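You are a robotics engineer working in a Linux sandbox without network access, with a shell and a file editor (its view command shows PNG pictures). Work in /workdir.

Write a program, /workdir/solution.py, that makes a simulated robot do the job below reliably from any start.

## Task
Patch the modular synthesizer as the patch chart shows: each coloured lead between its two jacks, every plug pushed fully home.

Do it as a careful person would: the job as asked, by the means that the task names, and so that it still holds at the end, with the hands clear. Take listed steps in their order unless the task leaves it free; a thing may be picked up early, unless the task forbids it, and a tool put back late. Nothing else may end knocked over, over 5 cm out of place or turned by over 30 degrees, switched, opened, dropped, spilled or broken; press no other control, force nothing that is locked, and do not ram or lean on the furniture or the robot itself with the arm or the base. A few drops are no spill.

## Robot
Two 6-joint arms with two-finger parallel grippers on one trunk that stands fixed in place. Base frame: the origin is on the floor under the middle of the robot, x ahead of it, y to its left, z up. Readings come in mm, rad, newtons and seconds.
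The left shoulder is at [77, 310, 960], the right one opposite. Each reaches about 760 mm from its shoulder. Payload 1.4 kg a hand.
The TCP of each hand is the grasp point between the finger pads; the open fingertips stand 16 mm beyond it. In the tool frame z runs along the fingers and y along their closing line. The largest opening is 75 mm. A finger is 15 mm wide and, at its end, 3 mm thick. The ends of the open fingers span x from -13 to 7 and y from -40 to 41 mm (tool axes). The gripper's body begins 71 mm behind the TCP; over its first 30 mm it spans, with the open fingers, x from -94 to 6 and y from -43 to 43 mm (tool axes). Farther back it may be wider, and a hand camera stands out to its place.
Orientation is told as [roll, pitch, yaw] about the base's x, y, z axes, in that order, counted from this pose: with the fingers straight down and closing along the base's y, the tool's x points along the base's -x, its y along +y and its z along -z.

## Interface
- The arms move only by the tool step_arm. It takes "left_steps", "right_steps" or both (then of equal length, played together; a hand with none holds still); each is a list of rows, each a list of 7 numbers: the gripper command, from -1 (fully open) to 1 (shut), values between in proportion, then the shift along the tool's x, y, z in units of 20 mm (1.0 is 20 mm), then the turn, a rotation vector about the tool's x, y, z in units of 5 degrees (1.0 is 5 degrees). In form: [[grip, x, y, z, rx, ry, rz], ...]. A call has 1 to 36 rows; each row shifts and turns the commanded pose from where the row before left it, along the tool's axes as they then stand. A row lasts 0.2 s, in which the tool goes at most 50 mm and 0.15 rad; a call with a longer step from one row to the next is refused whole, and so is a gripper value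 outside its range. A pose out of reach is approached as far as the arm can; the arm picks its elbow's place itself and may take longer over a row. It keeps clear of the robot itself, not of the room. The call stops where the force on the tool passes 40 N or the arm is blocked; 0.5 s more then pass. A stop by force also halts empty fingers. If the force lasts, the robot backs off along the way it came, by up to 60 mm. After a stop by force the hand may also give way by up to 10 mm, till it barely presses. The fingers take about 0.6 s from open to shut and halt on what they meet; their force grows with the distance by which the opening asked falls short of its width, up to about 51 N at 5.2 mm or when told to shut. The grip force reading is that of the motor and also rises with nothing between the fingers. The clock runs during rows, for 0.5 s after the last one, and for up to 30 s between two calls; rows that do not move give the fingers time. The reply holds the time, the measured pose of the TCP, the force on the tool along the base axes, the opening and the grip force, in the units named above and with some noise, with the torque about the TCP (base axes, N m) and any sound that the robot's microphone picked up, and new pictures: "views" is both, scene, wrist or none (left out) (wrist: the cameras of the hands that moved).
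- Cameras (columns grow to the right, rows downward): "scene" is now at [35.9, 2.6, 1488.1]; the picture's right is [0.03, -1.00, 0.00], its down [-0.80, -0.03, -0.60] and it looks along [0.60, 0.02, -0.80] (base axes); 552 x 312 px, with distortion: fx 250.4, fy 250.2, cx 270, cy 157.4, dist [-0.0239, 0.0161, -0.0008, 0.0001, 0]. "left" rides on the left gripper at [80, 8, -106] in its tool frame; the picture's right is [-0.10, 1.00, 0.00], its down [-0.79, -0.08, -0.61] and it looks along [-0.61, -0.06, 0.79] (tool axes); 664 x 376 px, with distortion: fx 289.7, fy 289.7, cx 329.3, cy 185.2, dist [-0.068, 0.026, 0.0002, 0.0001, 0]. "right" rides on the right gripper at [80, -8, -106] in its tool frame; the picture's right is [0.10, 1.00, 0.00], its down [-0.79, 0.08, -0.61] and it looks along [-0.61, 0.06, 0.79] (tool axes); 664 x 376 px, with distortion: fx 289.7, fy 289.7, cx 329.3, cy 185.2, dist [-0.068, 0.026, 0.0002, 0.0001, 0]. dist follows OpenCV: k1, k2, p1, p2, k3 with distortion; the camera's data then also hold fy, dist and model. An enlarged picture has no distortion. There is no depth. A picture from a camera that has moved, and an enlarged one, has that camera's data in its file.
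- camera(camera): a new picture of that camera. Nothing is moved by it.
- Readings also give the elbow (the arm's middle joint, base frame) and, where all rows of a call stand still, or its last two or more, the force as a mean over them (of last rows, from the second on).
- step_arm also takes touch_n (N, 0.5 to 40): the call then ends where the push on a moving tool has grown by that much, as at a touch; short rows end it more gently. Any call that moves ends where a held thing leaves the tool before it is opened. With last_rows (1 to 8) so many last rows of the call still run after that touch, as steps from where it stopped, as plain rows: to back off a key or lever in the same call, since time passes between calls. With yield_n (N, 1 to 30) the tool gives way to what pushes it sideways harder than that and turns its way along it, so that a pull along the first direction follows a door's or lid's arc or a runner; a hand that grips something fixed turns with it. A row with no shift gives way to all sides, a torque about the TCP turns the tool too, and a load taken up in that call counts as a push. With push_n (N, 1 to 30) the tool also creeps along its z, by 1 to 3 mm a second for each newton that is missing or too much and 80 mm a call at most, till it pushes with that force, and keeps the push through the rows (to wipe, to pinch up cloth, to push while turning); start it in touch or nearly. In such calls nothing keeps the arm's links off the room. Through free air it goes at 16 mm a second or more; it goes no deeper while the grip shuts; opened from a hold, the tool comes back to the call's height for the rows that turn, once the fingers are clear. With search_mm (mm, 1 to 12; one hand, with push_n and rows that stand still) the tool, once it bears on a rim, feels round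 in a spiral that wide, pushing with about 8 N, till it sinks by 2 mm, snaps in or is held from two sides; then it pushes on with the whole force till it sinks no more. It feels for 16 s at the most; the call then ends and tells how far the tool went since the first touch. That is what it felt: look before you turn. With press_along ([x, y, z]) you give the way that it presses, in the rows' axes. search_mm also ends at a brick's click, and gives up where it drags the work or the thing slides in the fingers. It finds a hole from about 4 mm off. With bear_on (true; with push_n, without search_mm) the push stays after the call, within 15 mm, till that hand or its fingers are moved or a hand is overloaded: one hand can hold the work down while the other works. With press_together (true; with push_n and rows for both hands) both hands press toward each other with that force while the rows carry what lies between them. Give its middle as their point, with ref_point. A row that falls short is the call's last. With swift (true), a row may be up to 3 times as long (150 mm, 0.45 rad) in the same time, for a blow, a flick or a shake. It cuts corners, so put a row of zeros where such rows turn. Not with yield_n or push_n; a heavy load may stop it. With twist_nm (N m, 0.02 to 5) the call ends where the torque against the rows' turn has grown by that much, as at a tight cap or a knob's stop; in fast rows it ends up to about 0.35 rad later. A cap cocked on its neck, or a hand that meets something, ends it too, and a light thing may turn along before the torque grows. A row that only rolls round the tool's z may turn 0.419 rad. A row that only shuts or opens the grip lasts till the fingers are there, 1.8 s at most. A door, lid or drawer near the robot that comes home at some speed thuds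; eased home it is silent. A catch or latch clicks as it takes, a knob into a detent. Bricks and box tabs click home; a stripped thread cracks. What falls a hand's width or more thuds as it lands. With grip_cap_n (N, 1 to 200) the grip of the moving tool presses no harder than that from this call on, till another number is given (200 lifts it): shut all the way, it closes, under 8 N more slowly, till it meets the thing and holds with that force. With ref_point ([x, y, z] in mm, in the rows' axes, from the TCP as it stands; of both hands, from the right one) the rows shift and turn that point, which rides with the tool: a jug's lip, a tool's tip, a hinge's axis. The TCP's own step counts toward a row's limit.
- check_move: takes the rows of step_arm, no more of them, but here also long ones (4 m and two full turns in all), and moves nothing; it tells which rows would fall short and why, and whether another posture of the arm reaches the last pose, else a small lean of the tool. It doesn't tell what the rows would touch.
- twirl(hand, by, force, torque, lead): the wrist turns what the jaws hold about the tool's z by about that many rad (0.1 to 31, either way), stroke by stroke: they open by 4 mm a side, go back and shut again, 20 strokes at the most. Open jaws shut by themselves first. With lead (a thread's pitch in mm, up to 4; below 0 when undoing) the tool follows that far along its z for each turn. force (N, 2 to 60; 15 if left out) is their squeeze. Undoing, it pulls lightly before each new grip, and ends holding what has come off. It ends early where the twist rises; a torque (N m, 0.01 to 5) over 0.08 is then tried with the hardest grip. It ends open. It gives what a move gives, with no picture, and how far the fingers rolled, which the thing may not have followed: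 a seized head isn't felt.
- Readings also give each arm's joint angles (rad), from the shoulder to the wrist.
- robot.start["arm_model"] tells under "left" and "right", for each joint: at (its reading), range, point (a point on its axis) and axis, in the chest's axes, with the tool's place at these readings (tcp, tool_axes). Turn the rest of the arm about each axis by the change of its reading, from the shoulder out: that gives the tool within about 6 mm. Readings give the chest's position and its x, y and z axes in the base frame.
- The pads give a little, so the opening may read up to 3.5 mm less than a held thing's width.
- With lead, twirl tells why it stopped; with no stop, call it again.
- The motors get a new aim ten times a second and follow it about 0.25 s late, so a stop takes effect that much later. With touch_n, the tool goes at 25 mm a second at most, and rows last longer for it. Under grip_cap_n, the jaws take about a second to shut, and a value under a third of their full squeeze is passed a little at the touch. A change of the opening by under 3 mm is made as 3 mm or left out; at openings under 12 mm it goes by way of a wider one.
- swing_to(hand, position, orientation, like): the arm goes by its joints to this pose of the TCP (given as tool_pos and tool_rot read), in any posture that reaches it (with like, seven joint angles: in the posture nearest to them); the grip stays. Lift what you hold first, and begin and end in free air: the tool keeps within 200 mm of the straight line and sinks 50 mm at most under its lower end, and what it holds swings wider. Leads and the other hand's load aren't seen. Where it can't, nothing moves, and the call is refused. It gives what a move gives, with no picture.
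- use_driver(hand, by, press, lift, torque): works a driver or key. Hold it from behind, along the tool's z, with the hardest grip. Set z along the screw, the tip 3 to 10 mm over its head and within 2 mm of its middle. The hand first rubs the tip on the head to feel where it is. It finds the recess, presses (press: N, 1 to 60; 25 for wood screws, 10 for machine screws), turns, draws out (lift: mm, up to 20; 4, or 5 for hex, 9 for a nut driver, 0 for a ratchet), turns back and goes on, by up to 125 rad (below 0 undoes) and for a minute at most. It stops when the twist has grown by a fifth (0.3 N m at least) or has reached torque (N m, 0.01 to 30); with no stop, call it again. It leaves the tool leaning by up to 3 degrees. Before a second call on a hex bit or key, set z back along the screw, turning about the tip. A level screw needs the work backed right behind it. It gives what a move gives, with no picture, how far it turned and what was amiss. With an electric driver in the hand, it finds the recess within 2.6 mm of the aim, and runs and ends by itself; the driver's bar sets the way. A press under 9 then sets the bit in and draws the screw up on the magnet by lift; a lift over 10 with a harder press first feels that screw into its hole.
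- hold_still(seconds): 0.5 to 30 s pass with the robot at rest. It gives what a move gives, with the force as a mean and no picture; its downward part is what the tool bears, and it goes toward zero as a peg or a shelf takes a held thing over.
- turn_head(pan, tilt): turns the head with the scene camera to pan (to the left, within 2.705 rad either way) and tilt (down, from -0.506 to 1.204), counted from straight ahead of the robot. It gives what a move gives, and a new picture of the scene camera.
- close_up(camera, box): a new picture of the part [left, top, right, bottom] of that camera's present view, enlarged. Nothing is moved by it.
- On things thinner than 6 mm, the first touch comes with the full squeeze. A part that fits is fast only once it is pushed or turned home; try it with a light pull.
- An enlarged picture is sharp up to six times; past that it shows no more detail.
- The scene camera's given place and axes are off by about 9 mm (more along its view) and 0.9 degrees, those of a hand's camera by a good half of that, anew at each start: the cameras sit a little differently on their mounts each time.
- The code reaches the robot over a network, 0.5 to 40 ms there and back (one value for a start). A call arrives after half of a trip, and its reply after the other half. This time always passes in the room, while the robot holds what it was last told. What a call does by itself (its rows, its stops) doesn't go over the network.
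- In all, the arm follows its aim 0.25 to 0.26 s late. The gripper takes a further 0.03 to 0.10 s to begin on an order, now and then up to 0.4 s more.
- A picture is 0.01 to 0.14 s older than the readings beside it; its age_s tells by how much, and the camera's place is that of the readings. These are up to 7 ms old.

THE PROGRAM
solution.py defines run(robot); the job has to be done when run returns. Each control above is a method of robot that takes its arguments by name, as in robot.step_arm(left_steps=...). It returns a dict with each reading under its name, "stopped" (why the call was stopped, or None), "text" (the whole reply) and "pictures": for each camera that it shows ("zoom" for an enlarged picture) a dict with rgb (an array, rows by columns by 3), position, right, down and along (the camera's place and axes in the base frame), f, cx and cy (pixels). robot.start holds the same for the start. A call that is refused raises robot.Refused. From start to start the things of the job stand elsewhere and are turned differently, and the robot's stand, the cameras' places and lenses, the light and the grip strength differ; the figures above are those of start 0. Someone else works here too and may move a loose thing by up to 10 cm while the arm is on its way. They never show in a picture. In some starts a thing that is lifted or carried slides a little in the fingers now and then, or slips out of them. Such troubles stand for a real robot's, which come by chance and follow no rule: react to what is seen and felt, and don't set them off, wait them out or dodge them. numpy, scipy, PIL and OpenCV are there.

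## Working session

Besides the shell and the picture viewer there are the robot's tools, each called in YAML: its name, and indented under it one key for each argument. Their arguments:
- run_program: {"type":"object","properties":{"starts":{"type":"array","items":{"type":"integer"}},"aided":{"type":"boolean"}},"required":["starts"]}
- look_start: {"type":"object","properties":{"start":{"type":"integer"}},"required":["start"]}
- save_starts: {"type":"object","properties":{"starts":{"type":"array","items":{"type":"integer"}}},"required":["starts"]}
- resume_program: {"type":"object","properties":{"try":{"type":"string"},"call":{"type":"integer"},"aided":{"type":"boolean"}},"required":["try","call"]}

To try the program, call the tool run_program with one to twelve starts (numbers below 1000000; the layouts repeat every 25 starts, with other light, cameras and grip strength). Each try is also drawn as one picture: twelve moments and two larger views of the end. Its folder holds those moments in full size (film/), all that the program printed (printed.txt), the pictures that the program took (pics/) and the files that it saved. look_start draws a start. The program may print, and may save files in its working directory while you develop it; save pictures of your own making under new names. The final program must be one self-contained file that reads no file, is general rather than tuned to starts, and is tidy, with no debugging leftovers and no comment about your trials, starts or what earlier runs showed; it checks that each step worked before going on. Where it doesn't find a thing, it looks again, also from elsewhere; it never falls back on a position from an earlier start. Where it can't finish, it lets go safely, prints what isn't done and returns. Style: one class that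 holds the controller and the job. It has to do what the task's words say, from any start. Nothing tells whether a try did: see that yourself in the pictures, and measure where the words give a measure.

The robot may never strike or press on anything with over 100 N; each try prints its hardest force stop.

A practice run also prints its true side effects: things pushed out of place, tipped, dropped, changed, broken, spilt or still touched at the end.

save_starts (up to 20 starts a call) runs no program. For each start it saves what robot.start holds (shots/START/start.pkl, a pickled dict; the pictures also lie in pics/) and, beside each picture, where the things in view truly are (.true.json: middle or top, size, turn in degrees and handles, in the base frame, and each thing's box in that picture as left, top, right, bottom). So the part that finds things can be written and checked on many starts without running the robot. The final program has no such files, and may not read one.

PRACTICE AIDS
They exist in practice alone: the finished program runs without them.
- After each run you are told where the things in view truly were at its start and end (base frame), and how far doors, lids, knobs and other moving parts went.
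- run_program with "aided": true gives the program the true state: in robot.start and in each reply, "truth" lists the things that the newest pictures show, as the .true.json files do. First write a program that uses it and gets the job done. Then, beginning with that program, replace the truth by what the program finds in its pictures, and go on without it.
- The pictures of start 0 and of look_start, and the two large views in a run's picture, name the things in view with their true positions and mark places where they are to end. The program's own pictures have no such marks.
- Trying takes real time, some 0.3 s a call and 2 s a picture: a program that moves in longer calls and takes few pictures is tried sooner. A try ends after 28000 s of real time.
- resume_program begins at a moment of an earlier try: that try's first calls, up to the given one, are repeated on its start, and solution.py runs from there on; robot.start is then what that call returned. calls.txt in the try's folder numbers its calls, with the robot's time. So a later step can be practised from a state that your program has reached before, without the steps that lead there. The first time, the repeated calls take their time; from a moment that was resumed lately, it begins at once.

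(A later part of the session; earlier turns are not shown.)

```bash
cd /workdir && sed -n 400,800p part2.py
```

```text
    # ---- planning

    def open_jacks(self, colour):
        return [jack for jack in self.chart[colour] if jack not in self.gaps]

    def is_home(self, jack):
        return self.gaps.get(jack, PIN_L) < 3.2 and (jack in self.seated or self.full_pushes[jack] >= 3)

    def plugs_besides(self, plug):
        return [other for plugs in self.loose.values() for other in plugs if other is not plug]

    def staleness(self, colour, poses):
        """How often the fingers have been set down in about this way before."""
        count = np.zeros(len(poses))
        for T in self.attempts[colour]:
            count += (np.linalg.norm(poses[:, :3, 3] - T[:3, 3], axis=1)
                      + 30 * np.linalg.norm(poses[:, :3, 1] - T[:3, 1], axis=1)) < 12
        return count

    def plan_grasps(self, colour):
        """Ways to take a lying plug and put it straight into a jack: cost, hand, plug, jack."""
        plans = []
        for plug, hand in itertools.product(self.loose[colour], SIDE):
            x, y, _ = apply(inv(self.synth), plug[:3, 3])
            jacks = sorted(self.open_jacks(colour), key=lambda jack: abs(JACK_Y[jack] - y))
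            partners = [apply(inv(self.synth), other[:3, 3])[1] for other in self.loose[colour] if other is not plug]
            jack = jacks[-1] if partners and abs(y - JACK_Y[jacks[-1]]) < abs(partners[0] - JACK_Y[jacks[-1]]) < 160 else jacks[0]
            grasp = plug @ inv(self.HOLD)
            slack = min(self.solve(hand, T)[1] for T in (grasp, shifted(grasp, 50 * UP),
                                                         self.at(0, 30, (-20, JACK_Y[jack], JACK_Z))))
            body, fingers = np.ravel(self.clearance(grasp[None], 22, self.plugs_besides(plug)))
            stale = self.staleness(colour, grasp[None])[0]
            if slack > 0.02 and body > 6 and fingers > 0 and stale < 2 and (x < 0 or abs(y) > 177):
                cost = 0.1 / slack + 4 / (fingers + 2) + self.clutter(colour, grasp[None], 24)[0] + 2 * stale
                plans.append((cost + abs(JACK_Y[jacks[0]] - y) / 100, hand, plug, jack))
        return plans

    def plan_pinches(self, colour):
        """Ways to pinch a lead's cable so as to lay it elsewhere: cost, hand, pinch."""
        ends = [(plug, plug, range(3, 24, 2)) for plug in self.loose[colour]]
        if not ends:
            ends = [(None, self.synth @ pose(p=(-self.gaps[jack], JACK_Y[jack], JACK_Z)), range(18, 48, 2))
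                    for jack in self.chart[colour] if jack in self.gaps]
        headings, tilts = (grid.ravel() for grid in np.meshgrid(np.arange(-114, 115, 6), np.arange(15, 49, 3)))
        attitudes = np.array([attitude(*pair) for pair in zip(headings, tilts)])
        plans = []
        for plug, end, places in ends:
            cable = trace_cable(self.overview, tinted(self.overview, colour), self.head, end, self.board[2, 3])
            for i, hand in itertools.product([i for i in places if i + 2 < len(cable)], SIDE):
                point, way, slip = self.on_ground(cable[i], 3) - 3 * UP, cable[i - 2] - cable[i + 2], 5 * i + 5
                if plug is None:
                    way, slip = -way, CABLE_L - slip
                turned = np.abs((np.degrees(np.arctan2(way[1], way[0])) - headings + 180) % 360 - 180)
                skew = np.minimum(turned, 180 - turned)
                poses = np.tile(np.eye(4), (len(headings), 1, 1))
                poses[:, :3, :3], poses[:, :3, 3] = attitudes, point - attitudes @ (HEEL - [2, 0, 0])
                slack = self.solve(hand, poses)[1]
                for width, least, most in ((32, 0, 30), (42, 30, 45), (54, 45, 58)):
                    able = np.flatnonzero((slack > 0) & (skew >= least) & (skew < most))
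                    if not len(able) or apply(inv(self.board), point)[0] < -128:
                        continue
                    body, fingers = self.clearance(poses[able], width, self.plugs_besides(None))
                    cost = (abs(slip - 30) / 40 + skew[able] / 30 + np.abs(tilts[able] - 25) / 15
                            + 0.1 / (slack[able] + 0.03) + np.maximum(25 - body, 0) / 6 + 4 * (turned[able] > 90)
                            + 5 * self.clutter(colour, poses[able], width) + 2 * self.staleness(colour, poses[able])
                            + 99 * ((body < 8) | (fingers < 3)))
                    cost += 2 * (np.mean(JACK_Y[self.chart[colour]]) * SIDE[hand] < 0)
                    cost += 6 * any((other[1, 3] - point[1]) * SIDE[hand] > 0 and other[0, 3] > self.synth[0, 3] + CASE_D
                                    for name in HUES if name != colour for other in self.loose[name])
                    best = able[cost.argmin()]
                    if cost.min() < 99:
                        pinch = Pinch(poses[best], width, way / np.linalg.norm(way), plug,
                                      slip + PLUG_L + CONE_L, turned[best] > 90)
                        plans.append((cost.min(), hand, pinch))
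        return plans

    def plan_spot(self, colour, hand, pinch, partner):
        """Where to set the pinching fingers down so that their plug lies free to be taken: x and y."""
        x, ys = max(-38 - pinch.lead, -128), np.arange(-330, 331, 10.0)
        spots = np.array([self.synth @ pose(p=(x + pinch.lead, y, 0)) for y in ys])
        spots[:, 2, 3] = self.ground(spots[:, :3, 3]) + PLUG_W / 2
        grasps, apart = spots @ inv(self.HOLD), np.abs(ys - partner)
        fingers = self.clearance(grasps, 44, self.plugs_besides(pinch.plug))[1]
        unfit = ((apart < 55) | (fingers < 0) | (self.solve(hand, grasps)[1] < 0.1)
                 | (self.ground(spots[:, :3, 3], 22) != self.ground(spots[:, :3, 3], -22))
                 | ((x + pinch.lead > -25) & (np.abs(ys) < 215)))
        cost = (np.abs(ys[:, None] - JACK_Y[self.open_jacks(colour)]).min(1) / 100 + np.maximum(apart - 90, 0) / 40
                + np.abs(ys - apply(inv(self.synth) @ pinch.pose, TIP)[1]) / 300
                + 5 * self.clutter(colour, grasps, 56) + self.staleness(colour, grasps) + 9 * unfit)
        return x, ys[cost.argmin()]

    def plan_seating(self, jack, gap, synth=None):
        """For each hand that can push a plug home while the other holds the synth down: both tool poses."""
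        plans = {}
        for hand, side in SIDE.items():
            push = self.at(0, 55, (-gap - 13, JACK_Y[jack], JACK_Z - 1), synth)
            holds = [self.at(80 * side, 45, (27, y, CASE_H + 2), synth)
                     for y in JACK_Y[jack] - side * np.array([60, 75, 90, 110, 130]) if abs(y) < 168]
            holds = [hold for hold in holds if self.solve(OTHER[hand], hold)[1] > 0.1]
            if holds and self.reaches(hand, push):
                plans[hand] = push, holds[0]
        return plans

    # ---- steps of the job

    def measure_arms(self):
        """Learn where the hands truly are by looking at the synth from several postures."""
        middle = self.synth[:3, 3] * [1, 0.5, 1]
        for height in (150, 190, 230):
            hands = [hand for hand in SIDE if self.grip[hand] < 0]
            if hands:
                self.move({hand: [pose(attitude(0, 0), middle + (-150, 110 * SIDE[hand], height))] for hand in hands}, rest=1)
            for hand in hands:
                if self.find_fingertips(hand):
                    self.set_jaws(hand, 0)
        for heading, tilt, x, y, spread, z in ((0, 25, -80, 0, 110, 150), (0, 30, -50, 100, 110, 70),
                                               (0, 45, -60, -100, 110, 80), (35, 28, 40, 0, 130, 150),
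                                               (0, 30, -70, 0, 110, 110), (15, 20, -100, 0, 140, 90)):
            if min(map(len, self.sightings.values())) >= 4:
                break
            self.move({hand: [pose(attitude(-side * heading, tilt), middle + (x, y + side * spread, z))]
                       for hand, side in SIDE.items()}, 30, rest=1)
            for hand in SIDE:
                seen = self.sight_synth(hand)
                if seen is not None:
                    self.calibrate(hand, self.synth @ inv(seen) @ self.camera(hand))
        return min(map(len, self.sightings.values())) >= 2

    def hover(self, colour, hand, T, width):
        self.attempts[colour].append(T)
        self.set_jaws(hand, width)
        return self.move({hand: [shifted(T, 140 * UP), shifted(T, 40 * UP)]}, rest=1)

    def take_cable(self, colour, hand, pinch):
        if not self.hover(colour, hand, pinch.pose, pinch.width):
            return False
        expected = apply(pinch.pose, HEEL - [2, 0, 0]) + 2 * UP
        found = self.sight_cable(hand, colour, expected, pinch.way)
        if found is None:
            return False
        T = shifted(pinch.pose, found - expected - min(found[2] - expected[2], 8) * UP)
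        self.ease({hand: shifted(T, 14 * UP)})
        self.ease({hand: shifted(T, -4 * UP)})
        return 0.7 < self.jaws(hand, 0, grip_cap_n=25) < 8

    def lay_lead(self, colour, hand, pinch):
        """Pinch the cable, and lay the lead where its plugs can be taken, apart from each other."""
        side, to_synth = SIDE[hand], inv(self.synth)
        x, y, _ = apply(to_synth @ pinch.pose, TIP)
        heading, tilt = -side * 95 * pinch.turned, min(35, np.degrees(np.arccos(-pinch.pose[2, 2])))
        partners = [(0, JACK_Y[jack]) for jack in self.chart[colour] if jack in self.gaps]
        partners += [apply(to_synth, plug[:3, 3])[:2] for plug in self.loose[colour] if plug is not pinch.plug]
        if partners and partners[0][0] < CASE_D and x < CASE_D:
            end = self.plan_spot(colour, hand, pinch, partners[0][1])
            carry = [shifted(pinch.pose, 65 * UP)]
            lower = [self.at(heading, tilt, (end[0], y, 60)), self.at(heading, tilt, (*end, 55))]
        else:
            end = self.plan_spot(colour, hand, pinch, 260 * side)
            carry = [shifted(pinch.pose, 120 * UP), self.at(heading, tilt, (min(x, 160), 250 * side, 280)),
                     self.at(heading, tilt, (0, 260 * side, 280))]
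            lower = [self.at(heading, tilt, (-15, 260 * side, 150)),
                     self.at(heading, tilt, (-55, (260 * side + end[1]) / 2, 70)), self.at(heading, tilt, (*end, 25))]
        last = self.at(heading, tilt, (*end, 0))
        last = shifted(last, (self.ground(apply(last, TIP)) + 3 - apply(last, HEEL)[2]) * UP)
        if self.take_cable(colour, hand, pinch) and self.move({hand: carry}, 28):
            self.move({hand: lower + [last]}, 18)
        self.jaws(hand, 22)

    def holds_plug(self, hand):
        return 9 < self.width(hand) < 13.5

    def take_plug(self, colour, hand, plug):
        if not self.hover(colour, hand, plug @ inv(self.HOLD), 22):
            return False
        plug = self.sight_plug(hand, colour, plug)
        if plug is None:
            return False
        R = level(plug)[:3, :3] @ turn([0, np.clip(-plug[2, 0], -0.05, 0.26), 0])
        grasp = pose(R, apply(plug, PLUG_MIDDLE) - R @ PLUG_MIDDLE) @ inv(self.HOLD)
        self.ease({hand: shifted(grasp, 16 * UP)})
        if np.linalg.norm(self.miss(hand, grasp)[:2]) > 3:
            self.ease({hand: shifted(grasp, 12 * UP)})
        self.ease({hand: grasp})
        if self.miss(hand, grasp)[2] < -5:
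            return False
        self.jaws(hand, 0, grip_cap_n=200)
        return self.holds_plug(hand)

    def carry_plug(self, hand, T):
        """Go over the other leads, and round the synth's corner, to a tool pose."""
        ends = [(end, apply(inv(self.synth) @ end, TIP)) for end in (self.aim(hand), T)]
        over = [shifted(end, (58 - z) * UP) for end, (_, _, z) in ends]
        corners = [self.at(0, 30, (-47, np.clip(y, -205, 205), 58)) for _, (x, y, _) in ends if x > -40 and abs(y) > 177]
        return self.move({hand: [over[0], *corners, over[1], T]}, 24, rest=1) and self.holds_plug(hand)

    def pin_place(self, hand, jack, held, synth):
        """The pin's tip, counted from the jack's mouth."""
        return apply(inv(synth) @ self.true_pose(hand) @ held, [PIN_L, 0, 0]) - [0, JACK_Y[jack], JACK_Z]

    def guide_pin(self, hand, jack, held, synth, offset):
        """Line the held plug's pin up just before the jack's mouth, by sight; gives the synth as last seen."""
        mouth = (0, JACK_Y[jack] + offset[0], JACK_Z + offset[1])
        for step in range(7):
            synth = self.sight_synth(hand, synth)
            if synth is None or not self.in_place(synth):
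                return None
            frame = pose(level(synth)[:3, :3], apply(synth, mouth))
            plug = inv(frame) @ self.true_pose(hand) @ held
            pin = apply(plug, [PIN_L, 0, 0])
            askew = np.linalg.norm(turn_of(plug[:3, :3])[1:]) > 0.04
            if step == 6 or (not askew and -5.5 < pin[0] < 0 and np.hypot(pin[1], pin[2]) < 0.7 + 0.15 * step):
                return synth
            far = askew or np.hypot(pin[1], pin[2]) > 4
            self.ease({hand: frame @ pose(p=(-PIN_L - 7, 0, 0)) @ inv(held) if far else
                       shifted(self.true_pose(hand), frame[:3, :3] @ ((max(pin[0], -3.5), 0, 0) - pin)
                               - max(pin[0] + 2, 0) * frame[:3, 0])})

    def in_place(self, synth):
        return np.abs((inv(self.synth) @ synth)[:3, 3]).max() < 28

    def press_pin(self, hand, way, advance, force):
        """Bring the pin up to the jack, press with a force that doesn't shift the synth, and ease off."""
        touch = self.approach(hand, shifted(self.true_pose(hand), advance * way))
        parts = [(part, (0, 0, 0)) for part in (0, 0.2, 0.4, 0.6, 0.8)] + [(1, offset) for offset in self.ROCKING]
        parts += [(part, (0, 0, 0)) for part in (0.6, 0.2, 0)]
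        self.play({hand: touch + [self.loaded(hand, touch[-1], part * force * way, offset) for part, offset in parts]})

    def start_plug(self, colour, hand, jack):
        """Press the held plug's pin into its jack till it sticks there; gives the gap left, or None."""
        synth = None
        for offset in self.AIM_OFFSETS:
            held = self.sight_held(hand, colour)
            synth = None if held is None else self.guide_pin(hand, jack, held, synth, offset)
            if synth is None:
                return None
            way, pin = level(synth)[:3, 0], self.pin_place(hand, jack, held, synth)
            for force in (11, 12.5, 14):
                self.press_pin(hand, way, max(1 - pin[0], 0), force)
                seen = self.sight_synth(hand, synth)
                synth = synth if seen is None else seen
                pin = self.pin_place(hand, jack, held, synth)
                entered = pin[0] > 5 or (pin[0] > 2 and np.hypot(pin[1], pin[2]) < 1.5)
                if pin[0] > 6.5 or not entered:
                    break
            if entered:
                self.move({hand: [self.true_pose(hand)]})
                return max(PIN_L - pin[0], 0)
            self.ease({hand: shifted(self.true_pose(hand), -8 * way)})
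        return None

    def plug_in(self, colour, hand, plug, jack):
        """Take a lying plug to its jack and seat it; one that won't enter is laid back."""
        self.snapped, gap = False, None
        if self.take_plug(colour, hand, plug):
            origin = shifted(self.true_pose(hand), 3 * UP)
            if self.carry_plug(hand, self.at(0, 30, (-PIN_L - 33, JACK_Y[jack], JACK_Z - 2))):
                gap = self.start_plug(colour, hand, jack)
            if gap is None and self.width(hand) > 2:
                self.carry_plug(hand, origin)
        self.jaws(hand, 24)
        if gap is not None and self.snapped:
            self.seated.add(jack)
        elif gap is not None and hand in self.plan_seating(jack, gap):
            self.move({hand: [shifted(self.aim(hand), 45 * UP)]})
            self.seat(hand, jack, gap)

    def seat(self, hand, jack, gap):
        """Push a started plug home in ever firmer strokes while the other hand holds the synth down."""
        other = OTHER[hand]
        push, hold = self.plan_seating(jack, gap)[hand]
        self.set_jaws(hand, 24)
        self.set_jaws(other, 0)
        high = self.aim(hand)[2, 3] > push[2, 3] + 110
        if not self.move({hand: [shifted(push, 110 * UP)] * int(high) + [shifted(push, 40 * UP)],
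                          other: [shifted(hold, 70 * UP), shifted(hold, 25 * UP)]}, rest=1):
            return
        synth = self.sight_synth(hand)
        plans = {} if synth is None else self.plan_seating(jack, gap, synth)
        if hand not in plans or not self.in_place(synth):
            return
        push = plans[hand][0]
        self.ease({hand: shifted(push, 14 * UP), other: shifted(hold, 8 * UP)})
        self.ease({hand: push, other: shifted(hold, -3 * UP)})
        self.snapped = False
        self.jaws(hand, 0, grip_cap_n=200)
        if self.holds_plug(hand):
            start = {each: self.true_pose(each) for each in SIDE}
            for force in np.arange(self.seating_force, 36, 3):
                self.stroke(hand, level(synth)[:3, 0], force, gap + self.miss(hand, start[hand]) @ synth[:3, 0])
                if self.snapped:
                    self.seating_force = min(force, 29)
                    self.seated.add(jack)
                if (self.snapped or np.linalg.norm(self.miss(other, start[other])) > 9
                        or np.linalg.norm(self.miss(hand, start[hand])) > gap + 6):
                    break
            else:
                self.full_pushes[jack] += 1
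        self.jaws(hand, 24)

    def stroke(self, hand, way, force, gap):
        """Press the gripped plug along its pin, rock it and ease off, with the other hand's weight on the synth."""
        other, down = OTHER[hand], -(UP + 0.1 * way)
        advance, top = max(gap - 2, 0) * way, shifted(self.reading(other), -3 * UP)
        weight = 24 * min(1, MAX_LAG / np.linalg.norm((self.loaded(other, top, 24 * down) - top)[:3, 3]))
        rising, falling, centred = [0.2, 0.4, 0.6, 0.8], [0.8, 0.6, 0.4, 0.2, 0], (0, 0, 0)
        parts = ([(part, part, centred) for part in [0] + rising] + [(1, 1, offset) for offset in self.ROCKING]
                 + [(1, part, centred) for part in falling])
        return self.play({hand: [self.loaded(hand, shifted(self.reading(hand), moved * advance), part * force * way, offset)
                                 for moved, part, offset in parts],
                          other: [self.loaded(other, top, part * weight * down) for part in rising + [1] * 7 + falling[1:]]})

    def next_step(self):
        """Do the most pressing thing that is left; tells whether there was any."""
        colours = [colour for colour in self.chart if self.tries[colour] < 14]
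        for colour in colours:
            for jack in self.chart[colour]:
                if jack in self.gaps and not self.is_home(jack):
                    self.seated.discard(jack)
                    for hand in sorted(self.plan_seating(jack, self.gaps[jack]), key=lambda hand: -SIDE[hand] * JACK_Y[jack]):
                        self.tries[colour] += 1
                        self.seat(hand, jack, max(self.gaps[jack], 0))
                        return True
        colours = [colour for colour in colours if self.open_jacks(colour)]
        begun = [colour for colour in colours if len(self.open_jacks(colour)) == 1 or any(
            apply(inv(self.synth), plug[:3, 3])[0] < CASE_D for plug in self.loose[colour])]
        for group in (begun, colours):
            for planner, step in ((self.plan_grasps, self.plug_in), (self.plan_pinches, self.lay_lead)):
                plans = [(plan[0], colour, *plan[1:]) for colour in group for plan in planner(colour)]
                if plans:
                    _, colour, *plan = min(plans, key=lambda plan: plan[0])
                    self.tries[colour] += 1
                    step(colour, *plan)
                    return True
        return False

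    def prepare(self):
        self.park()
        if not self.find_synth():
            return 'the synthesizer was not found'
        if not self.find_chart():
            return 'the patch chart could not be read'
        if not self.measure_arms():
            return 'the hand cameras did not find the synthesizer'
        return None

    def patch(self):
        while (self.survey() or self.find_synth() and self.survey()) and self.next_step():
            pass

    def run(self):
        trouble = self.prepare()
        if trouble:
            return print('Not done:', trouble)
        self.patch()
        for colour, jacks in self.chart.items():
            for jack in jacks:
                if not self.is_home(jack):
                    print(f'Not done: the {colour} plug is not home in jack {jack + 1} from the left')
```

```bash
cd /workdir && cat dev.py e1.py e2.py mk.py mock.py an.py sh.py; ls; ls /tmp/*.py
```

```text
import pickle, time, traceback
SKIP=('robot','state','views','overview')
def dump(p): return pickle.dumps({k:v for k,v in p.__dict__.items() if k not in SKIP and not callable(v)})
class Stop(Exception): pass
class Logged:
    def __init__(s,robot): s._r=robot;s.start=robot.start;s.Refused=robot.Refused;s.log=[];s.p=None;s.tag='';s.truth=None
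    def __getattr__(s,name):
        def f(**kw):
            v=dump(s.p)
            r=getattr(s._r,name)(**kw)
            st=r if 'left_tool_pos' in r else s.p.state
            e=dict(n=N0+len(s.log)+1,name=name,kw=kw,tag=s.tag,text=r['text'],stopped=r['stopped'],truth=r.get('truth'),state={k:v for k,v in st.items() if k not in('pictures','truth','arm_model')},vars=v)
            if r.get('pictures'):
                e['pictures']={c:{**{k:v for k,v in p.items() if k not in('rgb',)},'png':cv2.imencode('.png',p['rgb'])[1]} for c,p in r['pictures'].items()}
            if r.get('truth'): s.truth=r['truth'];true_synth(s.p)
            s.log.append(e)
            if name=='step_arm':
                for l in r['text'].split('\n'):
                    if not l.startswith(('left_','right_','chest','head','time','truth','left joints','right joints','stops so far')) and l.strip(): print('    >',e['n'],l[:200])
                if r['stopped']: print('    STOPPED',e['n'],r['stopped'])
            return r
        return f
def now(p): return f"[{N0+len(p.robot.log)} t{p.state['time']:.0f}]"
def things(p):
    t=p.robot.truth
    return [] if not t else t['things'] if isinstance(t,dict) else t
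TS=[None]
def true_synth(p):
    for sy in things(p):
        if sy['name']=='modular synthesizer':
            R=turn([0,0,np.radians(sy['yaw']+90)]);S=pose(R,np.array(sy['centre'])+R@[-42,0,0]);S[2,3]=753;TS[0]=S
    return TS[0]
def true_near(p,c):
    S=true_synth(p)
    if S is None: return ''
    pl=[(apply(inv(S),a['centre']),a) for a in things(p) if a['name']=='patch plug']
    if not pl: return ''
    m,a=min(pl,key=lambda x:np.linalg.norm(x[0]-c))
    return f" TRUE {m.round(1)} hd{a['yaw']%180-90:.0f} tilt{a['tilt']} err {(c-m).round(1)}"
def fmt(p,T,S=None):
    D=inv(p.synth if S is None else S)@T;c=apply(D,[-11.5,0,0])
    return f"{c.round(1)} hd{heading_of(D):.0f} pitch{-np.degrees(np.arcsin(D[2,0])):.1f}"+true_near(p,c)
def tip(p,h):
    T=inv(p.synth)@p.true_pose(h);C=inv(p.synth)@p.aim(h)
    return f"{h[0]} tip{apply(T,TIP).round(1)} lag{(T[:3,3]-C[:3,3]).round(1)} w{p.width(h)}"
def hook(name,before=None,after=None):
    f=getattr(Patcher,name)
    def g(p,*a,**k):
        old=p.robot.tag;p.robot.tag=name
        if before: before(p,*a,**k)
        t=time.process_time();r=f(p,*a,**k);p.robot.tag=old
        if after: after(p,r,*a,**k)
        return r
    setattr(Patcher,name,g)
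LAST={}
def a_survey(p,r):
    S=true_synth(p)
    print(now(p),'SURVEY',r,'synth',(inv(p.board)@p.synth)[:2,3],round(heading_of(inv(p.board)@p.synth),1),'true',None if S is None else (S[:2,3],round(heading_of(S),1)))
    for j,g in p.gaps.items(): print('    jack',j,'gap',round(g,1),j in p.seated,true_near(p,np.array([-g-11.5,JACK_Y[j],30])))
    for c,l in p.loose.items():
        for T in l:
            if c not in LAST or min(np.linalg.norm(T-U) for U in LAST[c]+[T*9])>4: print('    ',c,fmt(p,T))
        LAST[c]=l
def b_step(p):
    if STOP(p): raise Stop()
def a_held(p,r,h,c):
    if r is None: print(now(p),'  held None',p.width(h));return
    D=pose(attitude(0,30))@pose(p=-TIP)@r
    print(now(p),'  held foot',D[:3,3].round(1),'rot',np.degrees(turn_of(D[:3,:3])).round(1));LAST['H']=r
def a_synth(p,r,h,g=None):
    if r is not None: LAST['S']=r;D=inv(p.synth)@r
    x=''
    if r is not None and LAST.get('in')=='start_plug' and 'H' in LAST: P=p.true_pose(h)@LAST['H'];x=f"pin {apply(inv(r)@P,[PIN_L,0,0]).round(1)} "+fmt(p,P,r)
    print(now(p),'  synth by',h,None if r is None else f"{D[:3,3].round(1)} {np.degrees(turn_of(D[:3,:3])).round(1)}",x)
def a_ease(p,r,targets,*a,**k):
    print(now(p),'   ease',' | '.join(tip(p,h)+f" miss{p.miss(h,T).round(1)}" for h,T in targets.items()))
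def enter(n):
    def b(p,*a):
        LAST['in']=n;a=[y for x in a for y in ([x.pose,x.width,x.lead,x.turned] if isinstance(x,Pinch) else [x])];print(now(p),n.upper(),*[x if not isinstance(x,np.ndarray) else apply(inv(p.synth)@x,TIP).round(0).tolist()+np.degrees([np.arctan2(-x[0,1],x[1,1]),np.arccos(-x[2,2])]).round(0).tolist() for x in a])
    return b
for n in ('lay_lead','take_plug','start_plug','seat'): hook(n,enter(n),lambda p,r,*a:print(now(p),' ->',r))
hook('plan_spot',None,lambda p,r,*a:print(now(p),'  spot',r))
hook('survey',None,a_survey);hook('next_step',b_step)
hook('sight_plug',None,lambda p,r,h,c,g:print(now(p),'  plug',None if r is None else fmt(p,r)+f' guess off {(r-g)[:3,3].round(1)}'))
hook('sight_cable',None,lambda p,r,*a:print(now(p),'  cable',r));hook('sight_held',None,a_held);hook('sight_synth',None,a_synth);hook('ease',None,a_ease);hook('stroke',None,lambda p,r,h,w,f,g:print(now(p),'   stroke',f,round(g,1),r,' | '.join(tip(p,x)+str(p.state[x+'_ft_force']) for x in (h,OTHER[h]))))
hook('press_pin',None,lambda p,r,h,w,a,f:print(now(p),'   press',f));hook('carry_plug',None,lambda p,r,*a:print(now(p),'   carry',r))
hook('jaws',None,lambda p,r,h,w,**k:print(now(p),'   jaws',w,tip(p,h)))
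hook('find_fingertips',None,lambda p,r,h:print(now(p),'fingertips',h,r))
hook('measure_arms',None,lambda p,r:print(now(p),'ARMS',r,p.chart,p.synth[:3,3],[np.degrees(p.errors[h][:6]) for h in SIDE]))
def STOP(p): return False
def job(p):
    if RESUME is None: p.run()
    else: p.patch()
def run(robot):
    np.set_printoptions(suppress=True,linewidth=200,precision=2)
    r=Logged(robot)
    if RESUME is None: p=r.p=Patcher(r)
    else:
        p=Patcher.__new__(Patcher);p.__dict__.update(pickle.loads(RESUME));p.robot=r;p.state=robot.start
        r.p=p;p.views={c:r.camera(camera=c)['pictures'][c] for c in ('scene','left','right')}
    try: job(p)
    except Stop: print('stopped early')
    except Exception: traceback.print_exc(file=__import__('sys').stdout)
    finally:
        pickle.dump(dict(start=robot.start,log=r.log,vars=dump(p)),open('log.pkl','wb'))
def STOP(p): return p.state['time']>560

TT=[[[-0.41933528397271214, 0.8660254037844386, 0.2723195175075136, 642.4450951218842], [0.7263100172470603, 0.5000000000000001, -0.4716712402156558, 162.12557841028507], [-0.5446390350150271, 0.0, -0.838670567945424, 765.4496710771936], [0.0, 0.0, 0.0, 1.0]], [[-0.4755282581475768, 0.8090169943749473, 0.3454915028125263, 661.5826429640829], [0.6545084971874736, 0.5877852522924731, -0.47552825814757677, 117.48479514103336], [-0.587785252292473, 0.0, -0.8090169943749473, 765.1909449864532], [0.0, 0.0, 0.0, 1.0]], [[-0.45679493502306223, 0.8090169943749473, 0.36990524482602655, 657.1781454562628], [0.6287242899285472, 0.5877852522924731, -0.509130891266006, 162.16848738650452], [-0.6293203910498373, 0.0, -0.7771459614569708, 764.8886841535524], [0.0, 0.0, 0.0, 1.0]]]
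def job(p):
    p.prepare();p.survey()
    h='left'
    for T in TT:
        T=np.array(T)
        print('slack',p.solve(h,T)[1])
        p.hover('red',h,T,54)
        for k in range(6):
            r=p.call('camera',camera=h);P=r['pictures'][h]
            print(now(p),p.state['time'],tip(p,h),p.joints(h),p.joints(h,p.command[h]),p.state[h+'_ft_force'],P['position'],P['age_s'])
            if k<4: time.sleep(0.12)
            elif k<5: p.call('hold_still',seconds=1.5)
        p.park()
import sys,pickle,glob
# python3 mk.py exp.py [run call]   (exp.py may be -)
core=open('part1.py').read()+open('part2.py').read();open('core.py','w').write(core)
src=core+open('dev.py').read()+(open(sys.argv[1]).read() if sys.argv[1]!='-' else '')
if len(sys.argv)>2:
    d=sorted(glob.glob(f'runs/*{sys.argv[2]}*'))[-1];L=pickle.load(open(d+'/log.pkl','rb'));n=int(sys.argv[3])
    nxt=[e for e in L['log'] if e['n']==n+1]
    src+='\nRESUME=%r\nN0=%d\n'%((nxt[0] if nxt else L)['vars'],n)
else: src+='\nRESUME=None\nN0=0\n'
open('solution.py','w').write(src)
import sys,pickle,glob
src=open('/workdir/core.py').read()+open('/workdir/dev.py').read()+'\nRESUME=None\nN0=0\n'
exec(src)
np.set_printoptions(suppress=True,linewidth=200,precision=2)
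L=pickle.load(open(sorted(glob.glob(f'/workdir/runs/*{sys.argv[1]}*'))[-1]+'/log.pkl','rb'))
e=[e for e in L['log'] if e['n']==6][0]
P=dict(list(e['pictures'].values())[0]);P['rgb']=cv2.imdecode(P['png'],1)
V=pickle.loads(e['vars'])
class R:
    class Refused(Exception): pass
    def __init__(s):
        s.start=L['start'];s.st={k:v for k,v in s.start.items() if k!='pictures'};s.w=11.1;s.rows=0
        s.T={h:pose(Rotation.from_euler('xyz',s.st[h+'_tool_rot']).as_matrix()@FINGERS_DOWN,s.st[h+'_tool_pos']) for h in SIDE}
    def step_arm(s,**k):
        n=set()
        for h in SIDE:
            rows=k.get(h+'_steps')
            if rows is None: continue
            assert 1<=len(rows)<=36;n.add(len(rows))
            for r in rows:
                assert np.linalg.norm(r[1:4])*20<=50 and np.linalg.norm(r[4:])*np.radians(5)<=.15,r
                s.T[h]=nudge(s.T[h],np.r_[np.radians(5)*np.array(r[4:]),20*np.array(r[1:4])])
                q,st=inverse(inv(s.p.base[h])@s.T[h],SIDE[h])
                lo,hi=s.p.limits[h]
                if st>515.5 or (q<lo-.04).any() or (q>hi+.04).any(): print('!!!!! row out of reach',h,st,q)
                t=apply(inv(s.p.synth)@s.T[h],hand_points(20)) if s.p.synth is not None else None
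                if t is not None and not (len(rows)>8 and LAST.get("in") in("seat","start_plug") and s.p.robot.tag=="play"):
                    d=box_distance(t,(0,-177,-50),(84,177,68)).min()
                    if d<0: print('!!!!! in synth',h,d)
            s.st=dict(s.st);s.st[h+'_tool_pos']=s.T[h][:3,3].copy();s.st[h+'_tool_rot']=Rotation.from_matrix(s.T[h][:3,:3]@FINGERS_DOWN).as_euler('xyz')
            s.st[h+'_gripper_width']=max((1-rows[-1][0])*37.5,2 if LAST.get('in')=='lay_lead' else 11.1)
        assert len(n)==1
        s.st['time']+=.2*n.pop()+.5
        return dict(s.st,text='heard: snap' if len(k.get('left_steps',[]))>13 and LAST.get('in')=='seat' else '',stopped=None)
r0=R();r=Logged(r0);p=r.p=r0.p=Patcher(r)
p.park();p.synth=p.board=V['synth'];p.head=V['head'];p.chart={'red': [0, 5], 'yellow': [1, 2], 'green': [4, 7], 'blue': [6, 8]};p.overview=P
p.loose={c:p.find_loose(c) for c in HUES}
p.find_fingertips=lambda h:True
p.sight_synth=lambda h,g=None:LAST.__setitem__('S',p.synth) or p.synth
p.sight_cable=lambda h,c,pt,w:pt
p.sight_plug=lambda h,c,g:g
p.sight_held=lambda h,c:p.HOLD
p.measure_arms()
sp=p.start_plug
def start_plug(*a):
    p.AIM_OFFSETS=[(0,0)];sp(*a);return 6.
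p.start_plug=start_plug
lay,pin=p.lay_lead,p.plug_in
def lay_lead(c,h,*a):
    lay(c,h,*a);s=SIDE[h]
    p.loose[c]=[p.synth@pose(turn([0,0,.1]),(-20,250*s,-7)),p.synth@pose(turn([0,0,-.3]),(-60,300*s,-7))]
    m=tinted(p.overview,c)>.2;m=cv2.dilate(m.astype(np.uint8),np.ones((3,3)))>0;p.overview['rgb'][m]=128;[p.overview.pop(k,0) for k in ['hsv',*HUES]]
def plug_in(c,h,plug,j):
    pin(c,h,plug,j);p.gaps[j]=0;p.loose[c]=[x for x in p.loose[c] if x is not plug]
p.lay_lead,p.plug_in=lay_lead,plug_in
p.survey=lambda:p.park() or True
p.patch();print(p.gaps,p.seated,p.state['time'],len(r.log))
import pickle,glob,sys,time
exec(open('/workdir/core.py').read())
from mont import mont
np.set_printoptions(suppress=True,linewidth=200,precision=2)
def load(d):
    if not d.startswith('runs'): d=sorted(glob.glob(f'/workdir/runs/*{d}*'))[-1]
    return pickle.load(open(d+'/log.pkl','rb'))
def pic(e):
    p=dict(list(e['pictures'].values())[0]);p['rgb']=cv2.imdecode(p['png'],1);return p
def ctl(L,e):
    p=Patcher.__new__(Patcher);p.__dict__.update(pickle.loads(e['vars']));p.state=e['state'];p.views=dict(L['start'].get('pictures',{}));return p
def bgr(p,label=None):
    im=p['rgb'][...,::-1].copy()
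    if label: cv2.putText(im,str(label),(4,14),0,.5,(0,255,255),1)
    return im
def dots(im,uv,col=(0,255,0),r=1):
    for u in np.reshape(uv,(-1,2)):
        if np.abs(u).max()<1e4: cv2.circle(im,(int(round(u[0])),int(round(u[1]))),r,col,-1)
    return im
def sheet(L,ns=None,cols=3,scale=1,flip=True):
    ims=[]
    for e in L['log']:
        if 'pictures' in e and (ns is None or e['n'] in ns):
            p=pic(e)
            if flip and e['kw'].get('camera') in('left','right'): p['rgb']=p['rgb'][::-1,::-1]
            ims.append(bgr(p,f"{e['n']} {e['tag']}"))
    mont(ims,'/tmp/m.png',cols,scale)
exec(open('an.py').read())
# python3 sh.py run cols scale [ns...]
L=load(sys.argv[1]);ns=[int(a) for a in sys.argv[4:]] or None
sheet(L,ns,int(sys.argv[2]),float(sys.argv[3]))
an.py
arms.py
core.py
dev.py
e1.py
e2.py
lib.py
mk.py
mock.py
mont.py
old
part1.py
part2.py
pics
reach.py
runs
sh.py
shots
solution.py
start0
v2.py
/tmp/a.py
/tmp/b.py
/tmp/c.py
/tmp/f.py
/tmp/f1.py
/tmp/f2.py
/tmp/g.py
/tmp/h.py
/tmp/hd.py
/tmp/i.py
/tmp/j.py
/tmp/lag.py
/tmp/p.py
/tmp/pl.py
/tmp/plan.py
/tmp/s.py
/tmp/t.py
/tmp/v.py
```

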